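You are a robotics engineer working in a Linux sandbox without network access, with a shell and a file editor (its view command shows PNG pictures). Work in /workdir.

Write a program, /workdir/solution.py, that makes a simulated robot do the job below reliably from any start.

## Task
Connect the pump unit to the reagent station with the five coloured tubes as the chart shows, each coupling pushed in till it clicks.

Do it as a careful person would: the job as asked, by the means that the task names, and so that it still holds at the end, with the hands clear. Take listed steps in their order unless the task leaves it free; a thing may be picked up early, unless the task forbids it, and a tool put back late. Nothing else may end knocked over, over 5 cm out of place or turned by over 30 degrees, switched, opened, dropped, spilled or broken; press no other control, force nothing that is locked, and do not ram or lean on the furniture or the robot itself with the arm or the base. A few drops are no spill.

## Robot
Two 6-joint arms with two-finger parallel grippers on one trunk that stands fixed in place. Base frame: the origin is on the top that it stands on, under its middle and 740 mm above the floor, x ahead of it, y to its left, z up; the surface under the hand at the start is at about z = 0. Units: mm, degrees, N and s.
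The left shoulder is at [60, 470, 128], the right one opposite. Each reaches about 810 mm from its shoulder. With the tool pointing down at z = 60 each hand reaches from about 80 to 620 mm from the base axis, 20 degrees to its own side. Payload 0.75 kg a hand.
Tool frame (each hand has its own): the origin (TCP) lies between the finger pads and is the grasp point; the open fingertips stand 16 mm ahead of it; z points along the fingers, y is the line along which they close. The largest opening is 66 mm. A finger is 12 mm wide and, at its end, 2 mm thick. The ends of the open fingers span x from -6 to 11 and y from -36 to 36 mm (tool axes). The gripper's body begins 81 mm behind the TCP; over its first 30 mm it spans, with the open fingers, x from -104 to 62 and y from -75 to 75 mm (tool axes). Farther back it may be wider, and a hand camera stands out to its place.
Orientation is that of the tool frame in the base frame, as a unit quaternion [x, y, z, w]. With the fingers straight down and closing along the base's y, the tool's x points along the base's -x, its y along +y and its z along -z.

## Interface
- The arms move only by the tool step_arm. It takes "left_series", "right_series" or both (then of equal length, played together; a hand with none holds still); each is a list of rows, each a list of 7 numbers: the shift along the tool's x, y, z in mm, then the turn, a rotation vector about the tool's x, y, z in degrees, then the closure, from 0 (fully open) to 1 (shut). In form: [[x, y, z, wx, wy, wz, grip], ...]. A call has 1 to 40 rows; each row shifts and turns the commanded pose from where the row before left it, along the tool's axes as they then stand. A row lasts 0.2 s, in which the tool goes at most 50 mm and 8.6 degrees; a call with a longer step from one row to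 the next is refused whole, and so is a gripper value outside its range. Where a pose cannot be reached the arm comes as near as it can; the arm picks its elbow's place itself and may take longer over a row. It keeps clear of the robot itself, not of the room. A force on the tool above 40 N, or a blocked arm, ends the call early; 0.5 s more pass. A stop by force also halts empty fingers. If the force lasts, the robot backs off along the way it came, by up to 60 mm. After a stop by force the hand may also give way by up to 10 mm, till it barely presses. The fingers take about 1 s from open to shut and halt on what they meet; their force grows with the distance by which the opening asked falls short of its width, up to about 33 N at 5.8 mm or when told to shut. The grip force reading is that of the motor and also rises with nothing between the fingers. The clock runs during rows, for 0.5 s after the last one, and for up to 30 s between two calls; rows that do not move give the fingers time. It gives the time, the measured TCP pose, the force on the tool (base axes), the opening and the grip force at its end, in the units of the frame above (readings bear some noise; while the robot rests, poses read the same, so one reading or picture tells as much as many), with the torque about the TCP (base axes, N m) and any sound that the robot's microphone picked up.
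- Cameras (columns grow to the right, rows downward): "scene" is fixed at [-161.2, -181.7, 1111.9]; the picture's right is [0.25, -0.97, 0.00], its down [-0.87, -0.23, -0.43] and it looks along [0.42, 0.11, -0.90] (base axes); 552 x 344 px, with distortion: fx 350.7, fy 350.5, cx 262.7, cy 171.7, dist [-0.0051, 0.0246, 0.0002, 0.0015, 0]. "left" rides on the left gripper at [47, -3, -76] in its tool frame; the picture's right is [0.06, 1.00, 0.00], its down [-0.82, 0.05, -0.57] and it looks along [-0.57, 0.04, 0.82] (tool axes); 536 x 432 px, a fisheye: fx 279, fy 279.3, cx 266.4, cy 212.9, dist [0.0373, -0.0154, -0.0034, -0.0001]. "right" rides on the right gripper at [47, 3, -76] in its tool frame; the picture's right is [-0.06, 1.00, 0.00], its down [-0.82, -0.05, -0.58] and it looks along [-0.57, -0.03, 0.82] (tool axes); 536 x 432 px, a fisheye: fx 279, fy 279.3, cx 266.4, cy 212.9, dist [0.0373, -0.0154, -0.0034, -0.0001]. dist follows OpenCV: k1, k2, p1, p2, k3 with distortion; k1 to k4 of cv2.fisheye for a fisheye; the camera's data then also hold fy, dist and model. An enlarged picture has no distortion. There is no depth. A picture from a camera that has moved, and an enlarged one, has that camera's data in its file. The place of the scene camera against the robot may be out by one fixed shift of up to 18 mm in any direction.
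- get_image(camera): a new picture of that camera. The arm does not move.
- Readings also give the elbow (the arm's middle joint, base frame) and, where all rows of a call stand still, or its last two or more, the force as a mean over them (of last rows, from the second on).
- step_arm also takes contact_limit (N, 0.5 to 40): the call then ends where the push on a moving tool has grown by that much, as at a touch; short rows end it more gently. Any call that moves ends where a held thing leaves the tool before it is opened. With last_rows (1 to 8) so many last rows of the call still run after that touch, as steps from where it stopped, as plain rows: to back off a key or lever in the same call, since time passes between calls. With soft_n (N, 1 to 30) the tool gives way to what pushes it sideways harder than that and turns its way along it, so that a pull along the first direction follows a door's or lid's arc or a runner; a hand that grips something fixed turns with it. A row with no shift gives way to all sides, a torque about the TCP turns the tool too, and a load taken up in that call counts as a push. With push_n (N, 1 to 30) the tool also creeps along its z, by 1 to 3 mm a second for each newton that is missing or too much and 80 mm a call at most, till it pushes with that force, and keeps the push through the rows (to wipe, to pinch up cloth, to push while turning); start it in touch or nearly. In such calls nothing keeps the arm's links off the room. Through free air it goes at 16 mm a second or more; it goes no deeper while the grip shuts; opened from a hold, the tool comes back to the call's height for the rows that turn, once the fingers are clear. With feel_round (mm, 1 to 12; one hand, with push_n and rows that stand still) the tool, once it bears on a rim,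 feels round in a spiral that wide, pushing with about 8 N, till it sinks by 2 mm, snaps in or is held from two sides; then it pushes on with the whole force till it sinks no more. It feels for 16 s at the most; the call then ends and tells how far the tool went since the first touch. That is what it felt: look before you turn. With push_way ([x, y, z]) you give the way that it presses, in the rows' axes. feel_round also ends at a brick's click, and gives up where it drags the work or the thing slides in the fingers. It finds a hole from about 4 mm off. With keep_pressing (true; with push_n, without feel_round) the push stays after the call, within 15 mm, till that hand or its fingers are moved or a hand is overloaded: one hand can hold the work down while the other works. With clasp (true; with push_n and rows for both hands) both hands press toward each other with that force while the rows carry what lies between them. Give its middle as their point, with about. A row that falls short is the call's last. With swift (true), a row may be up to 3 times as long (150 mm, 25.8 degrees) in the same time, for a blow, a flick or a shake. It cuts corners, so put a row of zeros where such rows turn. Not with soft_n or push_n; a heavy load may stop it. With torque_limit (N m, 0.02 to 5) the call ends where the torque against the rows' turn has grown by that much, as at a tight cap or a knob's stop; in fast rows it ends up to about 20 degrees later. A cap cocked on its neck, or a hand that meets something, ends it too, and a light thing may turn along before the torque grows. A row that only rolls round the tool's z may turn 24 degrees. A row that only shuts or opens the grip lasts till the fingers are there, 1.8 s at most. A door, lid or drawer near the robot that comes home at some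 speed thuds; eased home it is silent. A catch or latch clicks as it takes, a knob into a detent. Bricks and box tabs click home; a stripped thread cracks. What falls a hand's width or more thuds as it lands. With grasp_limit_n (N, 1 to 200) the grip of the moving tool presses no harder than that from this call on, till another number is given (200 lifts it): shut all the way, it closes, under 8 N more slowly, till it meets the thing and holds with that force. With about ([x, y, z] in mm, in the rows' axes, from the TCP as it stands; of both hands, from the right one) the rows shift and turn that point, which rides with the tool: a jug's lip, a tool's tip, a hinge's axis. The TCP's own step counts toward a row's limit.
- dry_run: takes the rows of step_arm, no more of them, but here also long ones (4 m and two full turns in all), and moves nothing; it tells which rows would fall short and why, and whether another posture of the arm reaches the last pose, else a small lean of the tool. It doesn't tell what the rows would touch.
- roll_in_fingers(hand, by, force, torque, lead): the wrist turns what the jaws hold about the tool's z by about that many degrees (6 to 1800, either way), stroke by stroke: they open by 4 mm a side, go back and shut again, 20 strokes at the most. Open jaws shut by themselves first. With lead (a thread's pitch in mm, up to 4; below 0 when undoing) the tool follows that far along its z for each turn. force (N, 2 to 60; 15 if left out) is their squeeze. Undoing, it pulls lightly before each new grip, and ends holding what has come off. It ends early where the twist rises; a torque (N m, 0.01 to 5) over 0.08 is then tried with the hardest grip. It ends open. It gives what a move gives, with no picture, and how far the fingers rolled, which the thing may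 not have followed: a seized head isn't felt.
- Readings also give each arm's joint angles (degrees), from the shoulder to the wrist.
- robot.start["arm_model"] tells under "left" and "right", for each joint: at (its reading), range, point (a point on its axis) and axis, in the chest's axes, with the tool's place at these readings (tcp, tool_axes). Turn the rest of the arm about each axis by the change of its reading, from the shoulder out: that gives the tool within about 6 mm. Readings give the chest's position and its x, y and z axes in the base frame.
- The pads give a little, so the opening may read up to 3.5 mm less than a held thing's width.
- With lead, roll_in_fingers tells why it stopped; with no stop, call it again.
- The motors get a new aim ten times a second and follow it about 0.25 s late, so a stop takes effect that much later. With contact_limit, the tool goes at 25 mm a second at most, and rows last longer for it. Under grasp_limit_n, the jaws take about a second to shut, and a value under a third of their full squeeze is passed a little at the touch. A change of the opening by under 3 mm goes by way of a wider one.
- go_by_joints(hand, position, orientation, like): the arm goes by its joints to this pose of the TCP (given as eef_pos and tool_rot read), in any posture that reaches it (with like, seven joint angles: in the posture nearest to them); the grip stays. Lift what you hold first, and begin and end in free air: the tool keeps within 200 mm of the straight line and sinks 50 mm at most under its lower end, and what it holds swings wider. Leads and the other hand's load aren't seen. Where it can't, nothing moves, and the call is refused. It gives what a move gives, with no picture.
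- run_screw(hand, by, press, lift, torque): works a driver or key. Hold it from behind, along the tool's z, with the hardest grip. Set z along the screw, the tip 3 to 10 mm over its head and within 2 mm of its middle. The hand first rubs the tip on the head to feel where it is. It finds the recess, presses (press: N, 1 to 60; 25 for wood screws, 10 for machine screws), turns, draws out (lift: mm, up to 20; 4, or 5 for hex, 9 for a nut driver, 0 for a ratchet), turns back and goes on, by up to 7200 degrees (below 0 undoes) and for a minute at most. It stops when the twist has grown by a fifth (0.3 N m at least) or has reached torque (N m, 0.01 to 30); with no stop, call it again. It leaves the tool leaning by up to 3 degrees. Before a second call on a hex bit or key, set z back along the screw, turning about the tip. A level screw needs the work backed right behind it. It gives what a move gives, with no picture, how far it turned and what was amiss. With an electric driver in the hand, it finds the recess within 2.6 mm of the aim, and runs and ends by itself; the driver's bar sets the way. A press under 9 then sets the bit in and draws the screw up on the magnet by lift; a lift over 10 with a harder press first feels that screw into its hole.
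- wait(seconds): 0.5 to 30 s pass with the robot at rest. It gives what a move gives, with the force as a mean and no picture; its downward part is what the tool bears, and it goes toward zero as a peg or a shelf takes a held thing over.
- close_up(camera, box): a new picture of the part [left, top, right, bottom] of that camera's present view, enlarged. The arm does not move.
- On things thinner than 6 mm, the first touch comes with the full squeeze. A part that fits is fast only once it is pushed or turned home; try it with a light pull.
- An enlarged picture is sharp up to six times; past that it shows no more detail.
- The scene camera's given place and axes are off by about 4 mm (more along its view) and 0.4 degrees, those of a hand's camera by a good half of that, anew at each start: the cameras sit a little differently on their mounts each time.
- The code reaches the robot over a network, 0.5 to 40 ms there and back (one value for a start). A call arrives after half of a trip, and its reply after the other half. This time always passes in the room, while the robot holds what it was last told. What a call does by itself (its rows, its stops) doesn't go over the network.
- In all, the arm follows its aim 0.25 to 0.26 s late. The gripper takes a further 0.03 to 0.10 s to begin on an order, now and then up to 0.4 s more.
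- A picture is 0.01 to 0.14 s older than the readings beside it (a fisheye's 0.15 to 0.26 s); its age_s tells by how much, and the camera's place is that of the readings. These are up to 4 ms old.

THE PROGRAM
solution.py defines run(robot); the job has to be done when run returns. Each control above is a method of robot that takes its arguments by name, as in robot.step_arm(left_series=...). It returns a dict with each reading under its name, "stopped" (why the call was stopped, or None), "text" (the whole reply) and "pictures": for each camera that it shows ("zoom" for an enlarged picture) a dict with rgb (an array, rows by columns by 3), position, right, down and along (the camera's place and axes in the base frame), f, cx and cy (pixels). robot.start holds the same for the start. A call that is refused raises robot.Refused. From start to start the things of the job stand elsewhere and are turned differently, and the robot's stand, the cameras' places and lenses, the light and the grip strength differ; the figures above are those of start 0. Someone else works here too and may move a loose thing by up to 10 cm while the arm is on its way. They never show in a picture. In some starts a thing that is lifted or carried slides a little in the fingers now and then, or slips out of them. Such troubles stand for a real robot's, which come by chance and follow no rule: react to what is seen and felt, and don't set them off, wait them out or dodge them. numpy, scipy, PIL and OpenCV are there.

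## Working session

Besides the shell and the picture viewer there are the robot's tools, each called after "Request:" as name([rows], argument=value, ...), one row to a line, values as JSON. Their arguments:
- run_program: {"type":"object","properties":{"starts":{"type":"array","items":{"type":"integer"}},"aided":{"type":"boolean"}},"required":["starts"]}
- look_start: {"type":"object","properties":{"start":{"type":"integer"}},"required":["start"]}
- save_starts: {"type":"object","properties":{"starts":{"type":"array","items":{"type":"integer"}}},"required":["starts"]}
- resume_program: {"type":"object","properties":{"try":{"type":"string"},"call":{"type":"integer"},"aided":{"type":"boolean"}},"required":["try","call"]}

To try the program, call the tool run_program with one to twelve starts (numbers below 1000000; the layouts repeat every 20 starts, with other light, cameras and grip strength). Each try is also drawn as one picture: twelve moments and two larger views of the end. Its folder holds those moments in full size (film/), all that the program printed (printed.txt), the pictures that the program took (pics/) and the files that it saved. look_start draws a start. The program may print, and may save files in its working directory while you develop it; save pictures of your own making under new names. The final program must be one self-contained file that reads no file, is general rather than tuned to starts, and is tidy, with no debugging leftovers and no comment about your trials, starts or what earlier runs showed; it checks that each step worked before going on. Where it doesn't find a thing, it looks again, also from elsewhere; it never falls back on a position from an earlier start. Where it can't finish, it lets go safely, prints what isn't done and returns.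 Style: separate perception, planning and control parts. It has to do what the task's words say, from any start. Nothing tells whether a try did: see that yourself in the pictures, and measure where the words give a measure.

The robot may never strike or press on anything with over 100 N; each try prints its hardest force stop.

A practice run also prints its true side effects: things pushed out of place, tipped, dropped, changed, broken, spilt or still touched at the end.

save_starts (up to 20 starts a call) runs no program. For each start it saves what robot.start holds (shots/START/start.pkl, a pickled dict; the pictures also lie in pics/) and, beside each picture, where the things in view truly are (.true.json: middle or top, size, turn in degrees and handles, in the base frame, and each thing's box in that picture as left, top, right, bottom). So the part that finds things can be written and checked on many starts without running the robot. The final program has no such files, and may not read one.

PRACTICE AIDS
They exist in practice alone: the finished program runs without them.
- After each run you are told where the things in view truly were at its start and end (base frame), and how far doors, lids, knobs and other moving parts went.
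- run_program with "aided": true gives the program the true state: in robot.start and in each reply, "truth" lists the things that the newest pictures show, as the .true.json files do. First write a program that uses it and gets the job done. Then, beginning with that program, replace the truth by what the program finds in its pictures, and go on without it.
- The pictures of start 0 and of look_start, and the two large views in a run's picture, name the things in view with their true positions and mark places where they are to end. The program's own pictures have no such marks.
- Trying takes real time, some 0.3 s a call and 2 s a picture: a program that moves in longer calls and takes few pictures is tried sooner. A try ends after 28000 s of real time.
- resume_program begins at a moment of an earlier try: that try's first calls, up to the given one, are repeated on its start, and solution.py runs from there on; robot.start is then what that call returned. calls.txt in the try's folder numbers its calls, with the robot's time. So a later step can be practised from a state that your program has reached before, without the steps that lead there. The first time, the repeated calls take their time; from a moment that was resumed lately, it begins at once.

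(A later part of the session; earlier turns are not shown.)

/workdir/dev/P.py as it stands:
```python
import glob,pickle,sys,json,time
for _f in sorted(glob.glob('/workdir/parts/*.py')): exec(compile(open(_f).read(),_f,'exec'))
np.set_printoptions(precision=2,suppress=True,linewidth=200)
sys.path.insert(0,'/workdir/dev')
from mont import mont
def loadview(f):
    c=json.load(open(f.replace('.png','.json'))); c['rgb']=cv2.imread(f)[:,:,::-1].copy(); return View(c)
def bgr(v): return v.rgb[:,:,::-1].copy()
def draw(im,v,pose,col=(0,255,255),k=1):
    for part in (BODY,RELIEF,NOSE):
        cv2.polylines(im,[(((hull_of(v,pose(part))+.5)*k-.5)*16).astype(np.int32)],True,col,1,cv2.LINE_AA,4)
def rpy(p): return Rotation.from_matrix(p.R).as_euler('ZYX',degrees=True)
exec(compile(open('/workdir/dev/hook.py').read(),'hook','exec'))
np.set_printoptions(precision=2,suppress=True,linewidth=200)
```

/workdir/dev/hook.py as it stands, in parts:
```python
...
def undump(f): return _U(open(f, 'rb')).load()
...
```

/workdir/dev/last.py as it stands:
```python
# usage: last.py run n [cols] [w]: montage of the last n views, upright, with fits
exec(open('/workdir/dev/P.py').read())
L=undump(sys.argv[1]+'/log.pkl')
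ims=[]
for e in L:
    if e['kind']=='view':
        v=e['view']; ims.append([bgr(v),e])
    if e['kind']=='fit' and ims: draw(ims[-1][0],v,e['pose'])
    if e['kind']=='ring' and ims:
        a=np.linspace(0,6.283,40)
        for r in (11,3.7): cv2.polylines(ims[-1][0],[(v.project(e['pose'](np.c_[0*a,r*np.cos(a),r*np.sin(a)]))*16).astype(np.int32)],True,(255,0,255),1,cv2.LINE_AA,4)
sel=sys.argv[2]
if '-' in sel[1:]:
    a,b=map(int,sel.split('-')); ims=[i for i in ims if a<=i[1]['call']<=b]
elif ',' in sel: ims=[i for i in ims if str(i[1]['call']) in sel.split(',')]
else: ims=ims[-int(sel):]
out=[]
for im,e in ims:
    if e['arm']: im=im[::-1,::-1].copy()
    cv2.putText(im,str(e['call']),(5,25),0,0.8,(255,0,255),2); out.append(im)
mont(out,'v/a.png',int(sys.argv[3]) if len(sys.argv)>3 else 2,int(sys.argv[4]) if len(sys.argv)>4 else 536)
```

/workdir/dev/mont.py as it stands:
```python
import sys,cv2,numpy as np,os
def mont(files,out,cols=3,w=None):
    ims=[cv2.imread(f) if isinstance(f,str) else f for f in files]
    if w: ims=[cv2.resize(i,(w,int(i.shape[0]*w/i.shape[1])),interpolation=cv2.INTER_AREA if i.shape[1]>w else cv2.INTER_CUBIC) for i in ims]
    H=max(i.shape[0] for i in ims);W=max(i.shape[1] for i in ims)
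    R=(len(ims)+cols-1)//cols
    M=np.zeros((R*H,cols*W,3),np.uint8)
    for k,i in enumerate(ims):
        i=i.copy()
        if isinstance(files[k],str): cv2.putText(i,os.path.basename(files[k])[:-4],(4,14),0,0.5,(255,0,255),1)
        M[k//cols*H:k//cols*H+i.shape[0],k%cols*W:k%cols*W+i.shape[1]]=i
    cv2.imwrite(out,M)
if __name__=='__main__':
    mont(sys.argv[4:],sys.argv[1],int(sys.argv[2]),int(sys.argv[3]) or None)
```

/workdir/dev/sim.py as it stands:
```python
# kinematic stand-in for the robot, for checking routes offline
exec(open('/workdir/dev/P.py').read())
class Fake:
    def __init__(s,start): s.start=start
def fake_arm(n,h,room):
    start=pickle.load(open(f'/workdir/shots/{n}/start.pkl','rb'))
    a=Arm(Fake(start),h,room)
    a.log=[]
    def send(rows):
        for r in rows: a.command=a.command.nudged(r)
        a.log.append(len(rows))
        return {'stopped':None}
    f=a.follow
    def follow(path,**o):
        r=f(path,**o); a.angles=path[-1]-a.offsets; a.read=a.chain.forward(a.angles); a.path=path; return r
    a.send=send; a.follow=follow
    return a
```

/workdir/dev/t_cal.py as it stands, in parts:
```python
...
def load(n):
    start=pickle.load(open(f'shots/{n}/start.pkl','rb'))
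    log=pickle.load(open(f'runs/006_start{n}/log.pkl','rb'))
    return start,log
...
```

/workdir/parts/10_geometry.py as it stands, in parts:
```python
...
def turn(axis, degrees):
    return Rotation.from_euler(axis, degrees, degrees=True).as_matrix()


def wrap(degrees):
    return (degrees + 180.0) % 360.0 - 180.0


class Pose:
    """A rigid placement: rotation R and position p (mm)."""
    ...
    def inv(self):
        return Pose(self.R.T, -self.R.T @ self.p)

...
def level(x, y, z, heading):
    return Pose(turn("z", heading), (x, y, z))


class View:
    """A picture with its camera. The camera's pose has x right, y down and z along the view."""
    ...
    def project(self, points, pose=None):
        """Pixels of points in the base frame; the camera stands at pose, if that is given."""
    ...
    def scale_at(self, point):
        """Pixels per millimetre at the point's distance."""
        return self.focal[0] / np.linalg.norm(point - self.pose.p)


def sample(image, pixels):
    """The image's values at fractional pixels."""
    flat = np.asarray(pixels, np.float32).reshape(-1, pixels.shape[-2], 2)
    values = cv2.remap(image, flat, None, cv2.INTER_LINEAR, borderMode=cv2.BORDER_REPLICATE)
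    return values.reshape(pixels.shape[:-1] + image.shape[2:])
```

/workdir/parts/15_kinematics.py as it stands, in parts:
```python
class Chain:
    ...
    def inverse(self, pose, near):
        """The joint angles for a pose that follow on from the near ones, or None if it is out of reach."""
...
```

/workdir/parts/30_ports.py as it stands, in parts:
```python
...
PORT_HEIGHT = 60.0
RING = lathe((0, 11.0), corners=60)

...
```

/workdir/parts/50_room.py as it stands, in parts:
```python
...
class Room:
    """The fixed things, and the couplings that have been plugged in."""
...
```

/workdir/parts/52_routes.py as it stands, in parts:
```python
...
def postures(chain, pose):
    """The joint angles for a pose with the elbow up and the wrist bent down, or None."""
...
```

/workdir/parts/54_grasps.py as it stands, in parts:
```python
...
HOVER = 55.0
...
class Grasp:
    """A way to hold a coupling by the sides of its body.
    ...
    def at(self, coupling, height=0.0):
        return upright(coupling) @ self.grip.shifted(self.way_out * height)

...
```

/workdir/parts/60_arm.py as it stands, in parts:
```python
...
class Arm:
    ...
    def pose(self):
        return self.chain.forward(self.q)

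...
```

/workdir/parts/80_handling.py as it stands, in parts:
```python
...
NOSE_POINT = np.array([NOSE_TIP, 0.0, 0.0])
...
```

View /workdir/runs/015_start1/film.png

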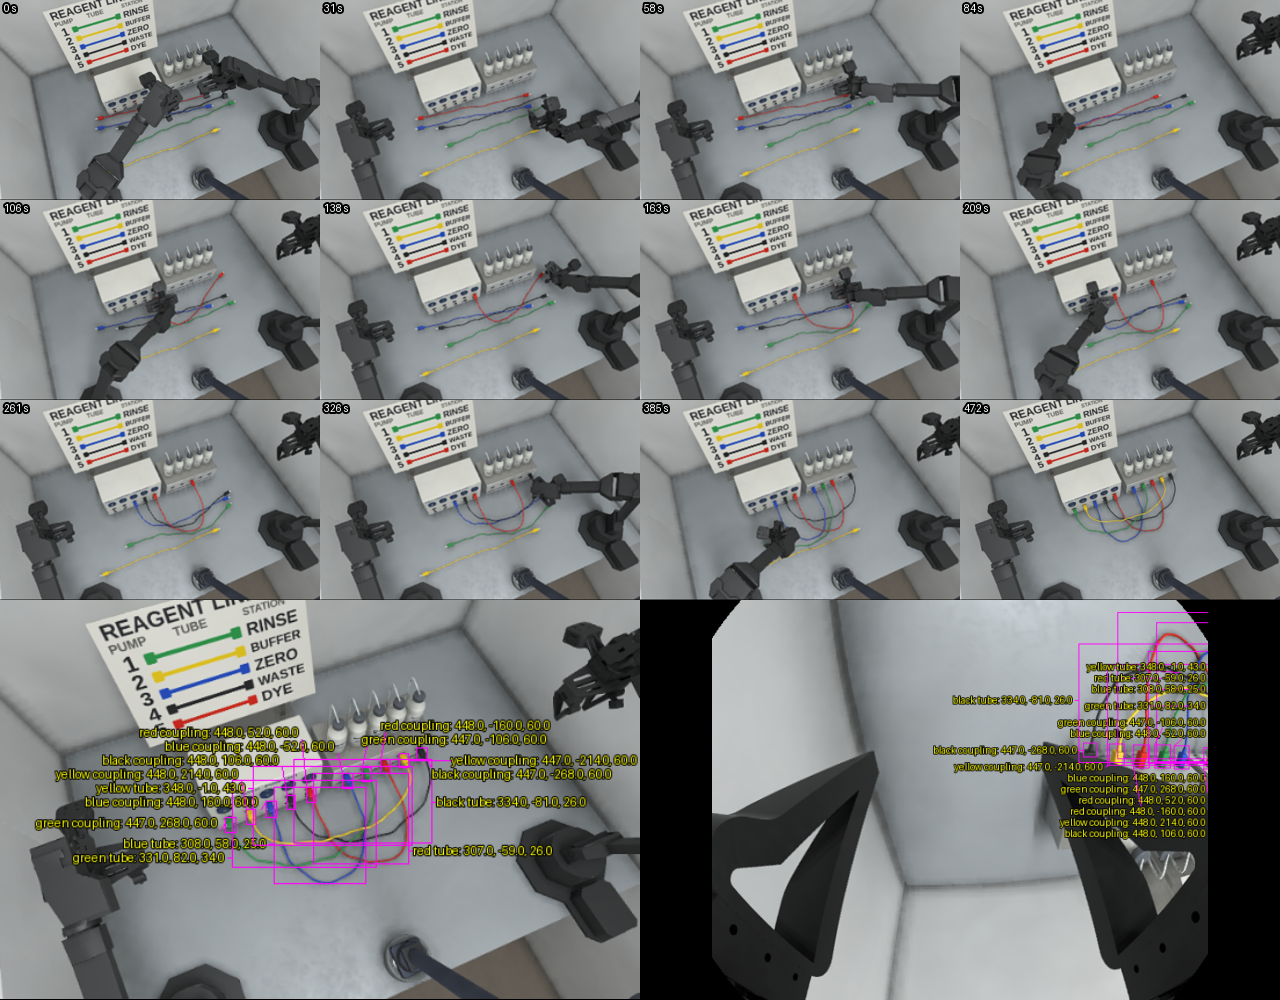

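```bash
cd /workdir; cat > dev/story.py <<'E'
# usage: story.py run [v]: one line per pick / push
exec(open('/workdir/dev/P.py').read())
np.set_printoptions(precision=1,suppress=True,linewidth=200)
L=undump(sys.argv[1]+'/log.pkl'); verbose=len(sys.argv)>2
push=None
for e in L:
    k=e['kind']
    if k=='pick': print(f"#{e['call']} pick {e['arm']} {e['colour']} {e['pose'].p[:2].round()} {e['pose'].heading:.0f}",end=' ')
    if k=='picked': print('->',e['pose'].p.round(),rpy(e['pose']).round(),e['grasp'],e['direct'],e['width'])
    if k in('nofit','noring'): print('   ',k,call)
    if k=='view': call=e['call']
    if k=='push': push=e; s=f"    push held {e['held'].p} {rpy(e['held'])} last {(e['port'].inv()@last['pose']@e['held'])(NOSE_POINT)}:"
    if k=='send':
        last=e
        if push: 
            n=(push['port'].inv()@e['pose']@push['held'])(NOSE_POINT); s+=f" {n if verbose else n[0].round(1)}"+('*' if 'snap' in e['text'] else '')
        if e['stopped'] or (e['text'] and 'snap' not in e['text']): print('   !',e['call'],e['text'][:150])
    if k=='pushed': print(s,e['ok']); push=None
E
python3 dev/story.py runs/015_start1 v
```

```text
#34 pick left red [468. 348.] 81 -> [462. 347.   5.] [80. -2. -1.] (-15, 0, False, 34) False 15.0
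#45 pick left red [382. 407.] 80 -> [382. 410.   9.] [84.  5.  0.] (38, 0, False, 34) True 14.7
    push held [ 2.9 -2.2 14.2] [ 179.7  -38.6 -179.8] last [-2.7 -0.4 -0.5]: [ 2.6 -2.   0.5] [ 2.7 -2.6  0.4] False
    push held [ 2.9 -2.3 13.8] [179.3 -39.4 179.7] last [-4.4  0.1  0.6]: [ 2.5 -1.8 -0.7] [ 2.5 -2.3 -1.1] False
    push held [ 3.  -2.7 13.7] [ 179.8  -38.5 -179.7] last [-5.2 -0.1 -0.5]: [ 3.3 -0.9 -0.7] [ 6.2  0.3 -1.2] [10.7 -0.  -1.1] [14.5  0.1 -1.1] [16.2 -0.2 -1.2]* [16.2 -0.1 -1. ] [16.2 -0.1 -1. ] True
#101 pick right red [ 449. -364.] -65 -> [ 444. -362.    3.] [-64.  -1.  -1.] (-15, 0, False, 34) False 14.6
#114 pick right red [ 384. -362.] -64 -> [ 386. -362.    5.] [-56.   1.  -0.] (38, 0, False, 34) True 14.7
    push held [ 3.3  0.4 14.6] [-179.3  -38.8  178.8] last [-5.9 -0.3 -0.5]: [ 2.9 -0.1 -1.2] [ 6.4 -1.4 -1.6] [10.4 -1.8 -1.7] [13.1 -2.1 -1.8] [16.1 -2.3 -1.4]* [15.7 -1.  -1.1] [15.8 -1.3 -1.3] True
#146 pick left blue [417. 365.] 81 -> [412. 365.   9.] [81. -0.  1.] (30, -20, False, 24) True 15.1
    push held [ 2.5 -2.2 14.8] [179.5 -31.3 178. ] last [-5.7  0.3 -0.1]: [ 3.4  0.1 -1.2] [ 6.   0.6 -1.5] [ 9.7  0.4 -1.3] [13.9  0.2 -1. ] [15.4  0.4 -0.3]* [15.3  0.5 -0.1] [15.3  0.5 -0.2] True
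#176 pick left black [375. 265.] 77 -> [372. 269.   9.] [77. -1.  1.] (38, 0, False, 34) True 15.0
    push held [ 4.  -2.1 12.1] [ 177.7  -40.2 -178.2] last [-6.5  0.6 -0.3]: [ 2.1 -1.8 -1. ] [ 2.2 -2.1 -1. ] False
    push held [ 4.2 -2.1 12.1] [ 178.2  -40.1 -178.8] last [-2.7 -0.4 -0.8]: [ 3.4  0.8 -0.7] [ 6.3  1.1 -1.3] [ 9.9  1.1 -1.1] [12.   0.9 -1.2] [14.7  0.9 -0.9] [16.2  0.9 -0.4]* [16.3  1.  -0.1] [16.3  1.  -0.2] True
#221 pick right black [ 337. -333.] -80 -> [ 337. -327.   11.] [-82.   8.   3.] (30, -20, False, 24) True 15.3
#242 pick right black [ 403. -302.] -38 -> [ 402. -301.    4.] [-36.  -1.  -0.] (38, 0, False, 34) True 14.8
    push held [ 2.4  0.8 13.7] [179.9 -39.1 179.5] last [-5.8  0.4  0.5]: [ 3.8 -0.1 -0.3] [ 6.2  0.1 -1.1] [10.1  0.  -0.9] [12.9 -0.3 -1.1] [15.8 -0.7 -0.4]* [15.6  0.1 -0.6] [15.6 -0.1 -0.6] True
#273 pick right blue [ 311. -311.] -90 -> [ 309. -311.    6.] [-90.  -0.  -1.] (38, 0, False, 34) True 14.8
    push held [ 2.3  0.3 13.5] [-179.2  -38.1  179. ] last [-2.7  0.3 -0.3]: [ 3.7 -0.6 -0.7] [ 6.5 -0.7 -0.9] [10.6 -1.2 -1.1] [14.2 -1.4 -1.3] [16.  -1.6 -1.2]* [15.8  0.  -0.4] [15.9 -0.4 -0.8] True
#306 pick right green [ 267. -301.] -70 -> [ 266. -301.    6.] [-69.  -0.  -1.] (38, 0, False, 34) True 15.0
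    push held [ 2.6  0.2 12.7] [-178.7  -38.5  178.8] last [-7.3 -0.4 -0.3]: [ 3.5 -0.4 -0.8] [ 6.9 -1.2 -0.6] [10.2 -1.3 -0.9] [14.6 -1.7 -0.8]* [14.8 -0.2 -0.6] [14.9 -0.5 -0.6] True
#336 pick left green [282. 271.] 63 -> [281. 272.   9.] [62. -0.  1.] (38, 0, False, 34) True 15.0
    push held [ 2.8 -2.5 14.3] [ 179.4  -38.2 -179.8] last [-5.9 -0.3 -0.1]: [ 4.2  0.3 -0.6] [ 6.7  0.1 -0.8] [10.3  0.3 -1. ] [15.   0.2 -0.9]* [15.2  0.2 -0.9] [15.2  0.2 -0.9] True
#365 pick right yellow [ 178. -172.] -93 -> [ 177. -172.    9.] [-91.   0.  -2.] (38, -10, False, 34) True 15.1
    push held [ 3.   0.3 11.6] [-179.3  -38.   178.9] last [-6.4  0.1 -0.5]: [ 4.3 -0.4 -0.1] [ 7.9 -0.5  0.1] [10.3 -0.6 -0.3] [14.1 -0.9 -0.3]* [13.7  0.1  0.1] [13.8 -0.1 -0.1] True
#395 pick left yellow [188. 235.] 97 -> [186. 236.  11.] [96.  1.  0.] (38, 10, False, 34) True 14.7
    push held [ 0.8 -2.6 15.1] [-179.3  -36.8  178.5] last [-5.4  0.  -0.1]: [ 4.6  0.  -0.4] [ 8.6  0.1 -0.4] [11.1 -0.  -0.5] [15.5  0.5 -0.4]* [15.6  0.4 -0.4] [15.6  0.5 -0.4] True
```

```bash
cd /workdir; ls runs/015_start1 | head -30; sed -n 28,75p runs/015_start1/calls.txt | cut -c1-150; ls runs/015_start1/pics | wc -l; ls -l --time-style=full-iso runs/015_start1/ck_* | awk '{print $7,$9}' | sort
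```

```text
calls.txt
ck_101.pkl
ck_146.pkl
ck_176.pkl
ck_221.pkl
ck_242.pkl
ck_273.pkl
ck_306.pkl
ck_336.pkl
ck_34.pkl
ck_365.pkl
ck_395.pkl
ck_425.pkl
film
film.png
log.pkl
pics
printed.txt
solution.py
28 41.8 s step_arm
29 50.9 s step_arm
30 50.9 s close_up
31 55.4 s step_arm
32 58.0 s step_arm
33 58.0 s close_up
34 61.5 s step_arm
35 65.9 s step_arm
36 65.9 s close_up
37 67.3 s step_arm
38 67.3 s close_up
39 68.5 s step_arm
40 70.1 s step_arm
41 71.4 s step_arm
42 73.1 s step_arm
43 74.7 s step_arm
44 76.1 s step_arm
45 77.4 s step_arm
46 79.8 s step_arm
47 79.8 s close_up
48 81.0 s step_arm
49 81.0 s close_up
50 82.2 s step_arm
51 83.7 s step_arm
52 85.0 s step_arm
53 88.4 s step_arm
54 89.5 s step_arm
55 89.6 s close_up
56 91.1 s step_arm
57 91.1 s close_up
58 92.7 s step_arm
59 93.7 s step_arm
60 94.6 s step_arm
61 95.5 s step_arm
62 96.5 s step_arm
63 97.6 s step_arm
64 98.5 s step_arm
65 99.9 s step_arm
66 100.8 s step_arm
67 100.8 s close_up
68 102.5 s step_arm
69 102.5 s close_up
70 104.0 s step_arm
71 105.0 s step_arm
72 105.9 s step_arm
73 106.8 s step_arm
74 108.0 s step_arm
75 108.9 s step_arm
278
18:36:20.241303016 runs/015_start1/ck_34.pkl
18:38:20.000331704 runs/015_start1/ck_101.pkl
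18:39:42.633595968 runs/015_start1/ck_146.pkl
18:40:43.155914437 runs/015_start1/ck_176.pkl
18:42:19.757833792 runs/015_start1/ck_221.pkl
18:43:02.233709733 runs/015_start1/ck_242.pkl
18:44:04.825015881 runs/015_start1/ck_273.pkl
18:45:16.886119944 runs/015_start1/ck_306.pkl
18:46:17.797534071 runs/015_start1/ck_336.pkl
18:47:17.841429767 runs/015_start1/ck_365.pkl
18:48:09.087802102 runs/015_start1/ck_395.pkl
18:49:14.904905028 runs/015_start1/ck_425.pkl
```

```bash
cd /workdir; cat > dev/t7.py <<'E'
exec(open('/workdir/dev/P.py').read())
np.set_printoptions(precision=1,suppress=True,linewidth=200)
L=undump(sys.argv[1]+'/log.pkl')
J=[e for e in L if e['kind']=='job'][0]
print({k:(u.p,round(u.heading,2)) for k,u in J['units'].items()}, J['offsets'])
for e in L:
    if e['kind']=='view': v=e['view']; call=e['call']
    if e['kind']=='ring':
        g=e['args'][0]; print(call,g.p,e['pose'].p-g.p, 'cam',g.inv()(v.pose.p), 'scale %.1f'%v.scale_at(g.p))
E
python3 dev/t7.py runs/015_start1; python3 dev/last.py runs/015_start1 53-75 3 420
```

```text
{'pump': (array([461.2, 153. ,  61.5]), -0.98), 'station': (array([ 457. , -167.7,   60. ]), -0.88)} [array([ 0.4, -0.1,  0. ,  0.7, -0.2,  5.9]), array([ 0.2,  0.1,  0.8, -3.4,  1.4,  2.9])]
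55 [459.4  45.1  61.5] [-1.1 -0.5  1.3] cam [-148.6   -1.2   45.1] scale 4.8
57 [458.2  44.5  62.8] [0.4 0.1 0.4] cam [-131.9    0.9   41.9] scale 5.8
67 [459.4  45.1  61.5] [-1.1 -0.3  2.1] cam [-147.7    0.2   41.7] scale 4.8
69 [458.3  44.8  63.7] [ 0.2 -0.2 -0.4] cam [-130.6    0.    44.4] scale 6.0
80 [459.4  45.1  61.5] [-1.2  0.3  1.3] cam [-149.1    1.7   40.4] scale 4.9
82 [458.2  45.4  62.9] [ 0.2 -0.9  0.8] cam [-132.4   -0.3   46.5] scale 6.0
126 [ 457.  -167.7   60. ] [-2.8  0.7 -0.7] cam [-149.9    3.7   42.8] scale 4.9
128 [ 454.3 -167.    59.3] [0.3 0.9 0.8] cam [-130.6    0.7   41.8] scale 6.0
156 [461.2 153.   61.5] [-1.7 -0.5  0.8] cam [-140.6   -2.    57.6] scale 4.6
158 [459.5 152.5  62.3] [0.3 0.2 0.5] cam [-126.6   -0.1   53.2] scale 5.5
188 [460.3  99.1  61.5] [-1.2 -0.2  1.2] cam [-149.5   -3.3   45. ] scale 4.8
190 [459.1  98.9  62.7] [ 0.4 -0.4  1.1] cam [-129.     1.    40.2] scale 6.0
197 [460.3  99.1  61.5] [-1.3 -0.3  1.7] cam [-146.9    3.1   38.8] scale 5.0
199 [459.   98.8  63.2] [ 0.2  0.1 -0.1] cam [-130.8    1.2   42.4] scale 6.1
233 [ 455.4 -275.6   60. ] [-3.   0.1 -2. ] cam [-141.3    2.4   55.6] scale 4.8
253 [ 455.4 -275.6   60. ] [-2.9  0.2 -2.1] cam [-148.7    3.4   43.6] scale 5.0
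255 [ 452.4 -275.5   57.9] [0.2 0.5 0.3] cam [-131.8    2.6   40.1] scale 5.9
283 [458.7 -59.7  60. ] [-2.8  0.1  0.3] cam [-149.7    2.1   42.4] scale 4.9
285 [455.9 -59.6  60.3] [-0.1  0.3  0.4] cam [-130.5    1.7   41. ] scale 6.0
318 [ 457.8 -113.7   60. ] [-2.6  0.7 -0.1] cam [-149.2    3.1   42.7] scale 4.9
320 [ 455.2 -113.    59.9] [-0.3  0.1  0.1] cam [-130.6    1.9   40.6] scale 6.0
346 [463.1 261.   61.5] [-1.7 -0.1  1. ] cam [-149.2   -2.4   45.5] scale 4.9
348 [461.4 261.   62.5] [-0.  -0.   0.3] cam [-131.3    0.9   44.5] scale 5.8
376 [ 456.2 -221.7   60. ] [-2.3  0.5 -1.4] cam [-149.9    1.8   43.7] scale 5.0
378 [ 453.9 -221.1   58.6] [-0.1 -0.2  0.2] cam [-129.9    1.6   41.2] scale 6.0
405 [462.2 207.   61.5] [-1.4  0.3  1.3] cam [-149.5   -1.6   45.7] scale 4.9
407 [460.8 207.4  62.8] [ 0.  -0.6 -0.2] cam [-132.5   -0.2   44.6] scale 5.7
```

View /workdir/v/a.png

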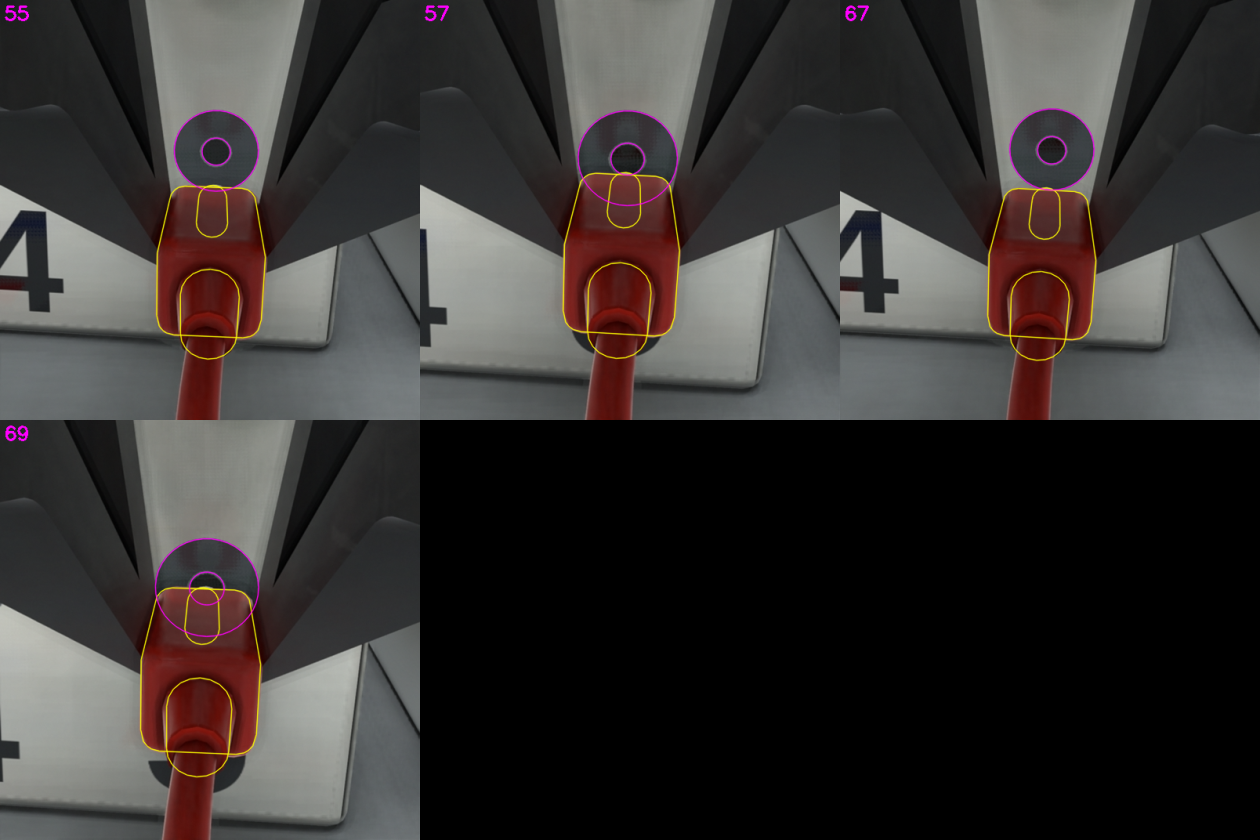

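```bash
cd /workdir; sed -i 's/RING = lathe((0, 11.0), corners=60)/RING = lathe((0, 11.2), corners=60)/' parts/30_ports.py; cat > dev/t8.py <<'E'
exec(open('/workdir/dev/sim.py').read())
np.set_printoptions(precision=0,suppress=True,linewidth=200)
room=Room(); a=fake_arm(0,'left',room); print(a.chain.limits.T)
for p,h,pitch,roll,fl in [((346,223),89,0,-38,0),((303,227),89,0,0,0),((303,227),69,0,0,0),((260,192),87,0,0,0),((260,192),87,38,0,0),((260,192),67,38,0,0),((260,192),45,38,0,0),((260,192),87,0,0,1),((9,336),103,38,20,0),((9,336),103,38,0,0),((9,336),103,15,0,0),((100,300),90,38,0,0),((100,200),90,38,0,0)]:
    g=Grasp(pitch,roll,fl,34); c=level(*p,8,h)
    out=[]
    for hh in (0,HOVER):
        pose=g.at(c,hh); wrist = pose((0, 0, -200)) - a.chain.points[0]
        swing = np.sign(a.chain.axes[0, 2]) * np.degrees(np.arctan2(wrist[1], wrist[0]))
        q=a.chain.inverse(pose,(swing,10,110,0,70,-120)); out.append(q if q is None else wrap(q)); out.append(postures(a.chain,pose) is not None)
    print(p,h,pitch,roll,fl,*out)
E
python3 dev/t8.py
```

```text
[[-175. -104.    2. -175. -105. -175.]
 [ 175.   70.  178.  175.  126.  175.]]
(346, 223) 89 0 -38 0 [  58.    8.  134.  -66.   34. -158.] True [  64.   -2.  135.  -55.   42. -167.] False
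(303, 227) 89 0 0 0 [ 45.  10. 120.   0.  50. 134.] True [ 45.   4. 115.   0.  61. 134.] True
(303, 227) 69 0 0 0 [ 45.  10. 119.   0.  50. 113.] True [ 45.   4. 115.   0.  61. 113.] True
(260, 192) 87 0 0 0 [ 54.  10. 120.   0.  50. 141.] True [ 54.   4. 116.   0.  61. 141.] True
(260, 192) 87 38 0 0 [ 65.  31.  94. -17.  89. 157.] True [ 65.  26.  91. -17.  97. 155.] True
(260, 192) 67 38 0 0 [ 69.  27. 101. -25.  82. 147.] True [ 69.  22.  99. -25.  89. 143.] True
(260, 192) 45 38 0 0 [ 74.  22. 111. -35.  71. 137.] True [ 74.  15. 109. -33.  79. 132.] True
(260, 192) 87 0 0 1 [ 55.  11. 119.  -0.  51. -38.] True [ 55.   5. 114.  -0.  61. -38.] True
(9, 336) 103 38 20 0 [ 82.   5. 142.  20.  73. 165.] True [ 78.  -5. 139.  16.  86. 167.] False
(9, 336) 103 38 0 0 [  95.    5.  139.   11.   73. -169.] False [  95.   -5.  136.   11.   85. -167.] False
(9, 336) 103 15 0 0 [ 102.  -14.  151.    7.   57. -160.] True [ 102.  -24.  145.    7.   73. -158.] True
(100, 300) 90 38 0 0 [ 82.  11. 130.  -5.  77. 175.] False [ 82.   2. 127.  -5.  88. 174.] False
(100, 200) 90 38 0 0 [ 84.  24. 107.  -4.  86. 176.] False [ 84.  18. 105.  -4.  95. 175.] False
```

```bash
cd /workdir; ls shots/0 shots/0/pics; python3 - <<'E'
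exec(open('/workdir/dev/P.py').read())
ims=[]
for n in range(20):
    s=pickle.load(open(f'shots/{n}/start.pkl','rb')); im=s['pictures']['scene']['rgb'][:150,20:330,::-1].copy()
    cv2.putText(im,str(n),(3,140),0,0.6,(255,0,255),2); ims.append(im)
rows=[np.hstack(ims[k:k+4]) for k in range(0,20,4)]
cv2.imwrite('v/a.png',np.vstack(rows))
E
```

```text
shots/0:
pics
start.pkl

shots/0/pics:
000_left.json
000_left.png
000_left.true.json
000_right.json
000_right.png
000_right.true.json
000_scene.json
000_scene.png
000_scene.true.json
```

View /workdir/v/a.png

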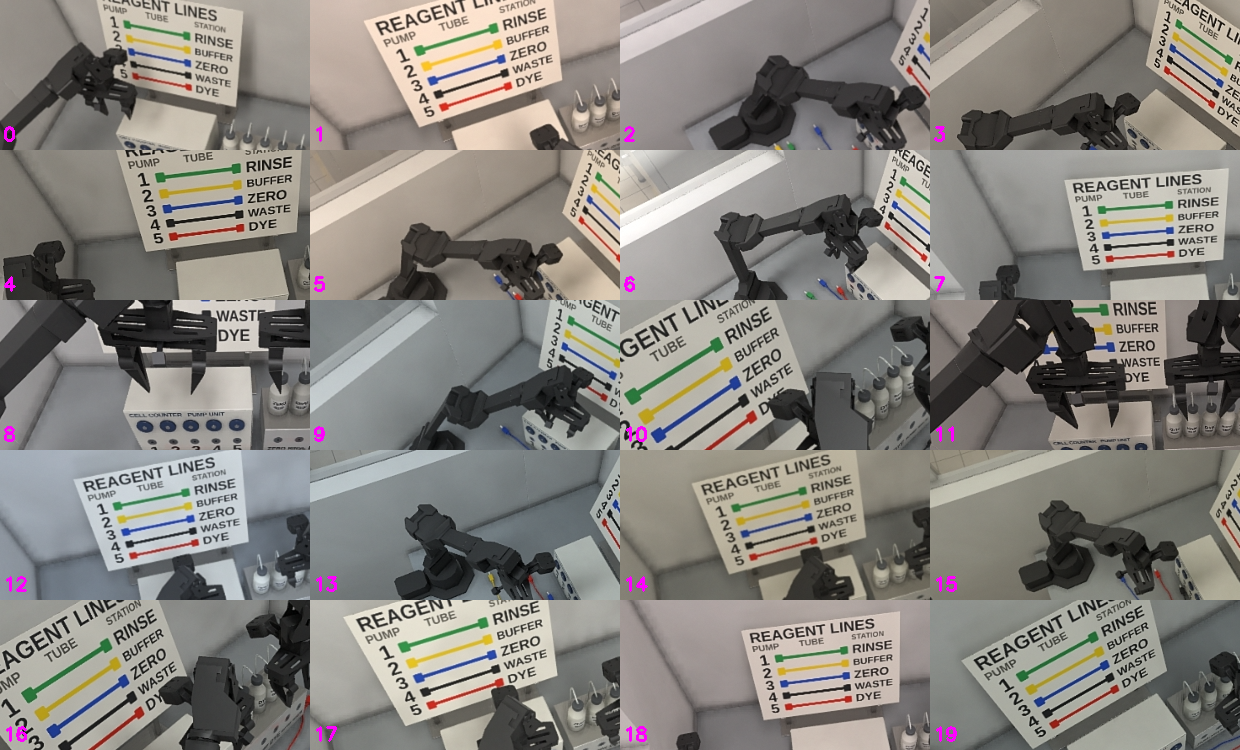

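```bash
cd /workdir; cat > dev/t9.py <<'E'
exec(open('/workdir/dev/P.py').read())
def rectify(view, plane, ys, zs, x=0.0, k=2.0):
    y,z=np.meshgrid(np.arange(ys[0],ys[1],-1/k),np.arange(zs[0],zs[1],-1/k))
    return sample(view.rgb, view.project(plane(np.stack([np.full_like(y,x),y,z],-1))))
ims=[]
for n in (0,8):
    L=undump(f'runs/012_start{n}/log.pkl'); C=[e for e in L if e['kind']=='cal'][0]
    V=[e['view'] for e in L if e['kind']=='view'][-3:]
    U=C['units']
    a=rectify(V[0],U['pump'],(150,-150),(25,-62)); b=rectify(V[2],U['station'],(150,-150),(25,-62))
    c=rectify(V[1],U['pump'],(260,-260),(480,90),190,600/520)
    print(V[1].size,V[1].fisheye,U['pump'].inv()(V[1].pose.p))
    ims.append(np.vstack([a,b,c[:,:600],cv2.resize(V[1].rgb[::-1,::-1],(600,484))])[:,:,::-1])
cv2.imwrite('v/a.png',np.hstack(ims))
E
python3 dev/t9.py
```

```text
[536 432] True [-169.6    -4.85  206.6 ]
[536 432] True [-166.64    0.39  206.6 ]
```

View /workdir/v/a.png

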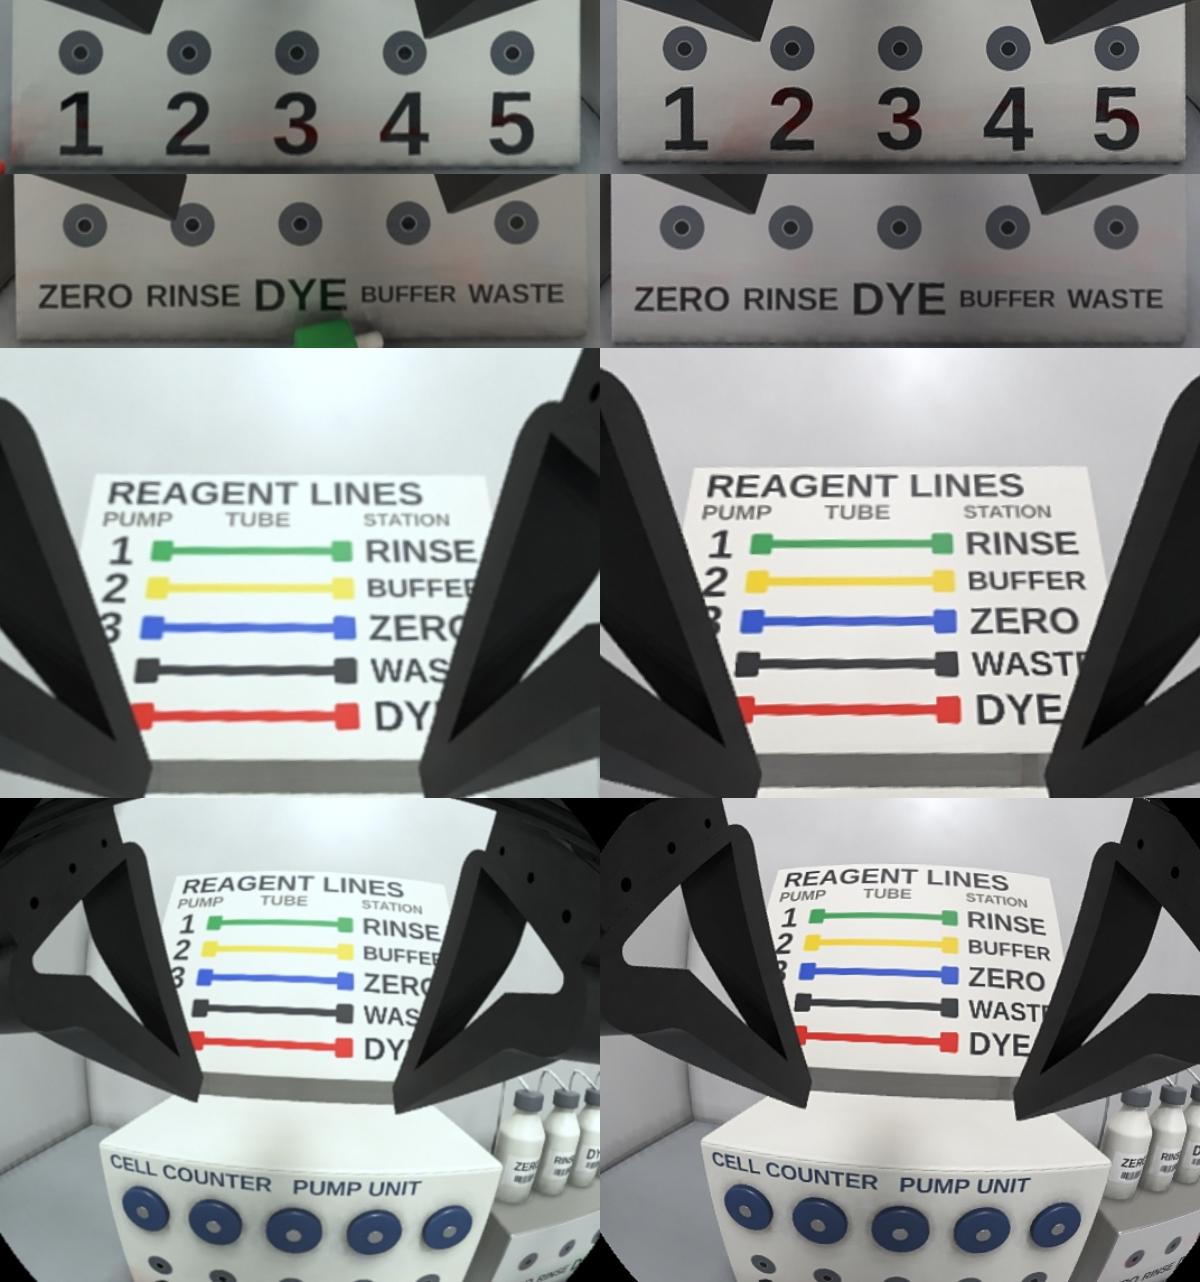

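```bash
cd /workdir; cat > dev/t9.py <<'E'
exec(open('/workdir/dev/P.py').read())
def rectify(view, plane, ys, zs, x=0.0, k=2.0):
    y,z=np.meshgrid(np.arange(ys[0],ys[1],-1/k),np.arange(zs[0],zs[1],-1/k))
    return sample(view.rgb, view.project(plane(np.stack([np.full_like(y,x),y,z],-1))))
ims=[]
for n in (1,7):
    L=undump(f'runs/012_start{n}/log.pkl'); C=[e for e in L if e['kind']=='cal'][0]
    V=[e['view'] for e in L if e['kind']=='view'][-3:]
    U=C['units']
    sc=View(pickle.load(open(f'shots/{n}/start.pkl','rb'))['pictures']['scene'])
    row=[]
    for x0 in (140,160):
        plane=U['pump']@Pose(turn('y',17),(x0,0,130))
        a,b=(rectify(v,plane,(230,-230),(340,-40),0,1.3) for v in (V[1],sc))
        row.append((a//2+b//2)[:,:,::-1])
    ims.append(np.hstack(row))
cv2.imwrite('v/a.png',np.vstack(ims))
E
python3 dev/t9.py
```

```text
(no output)
```

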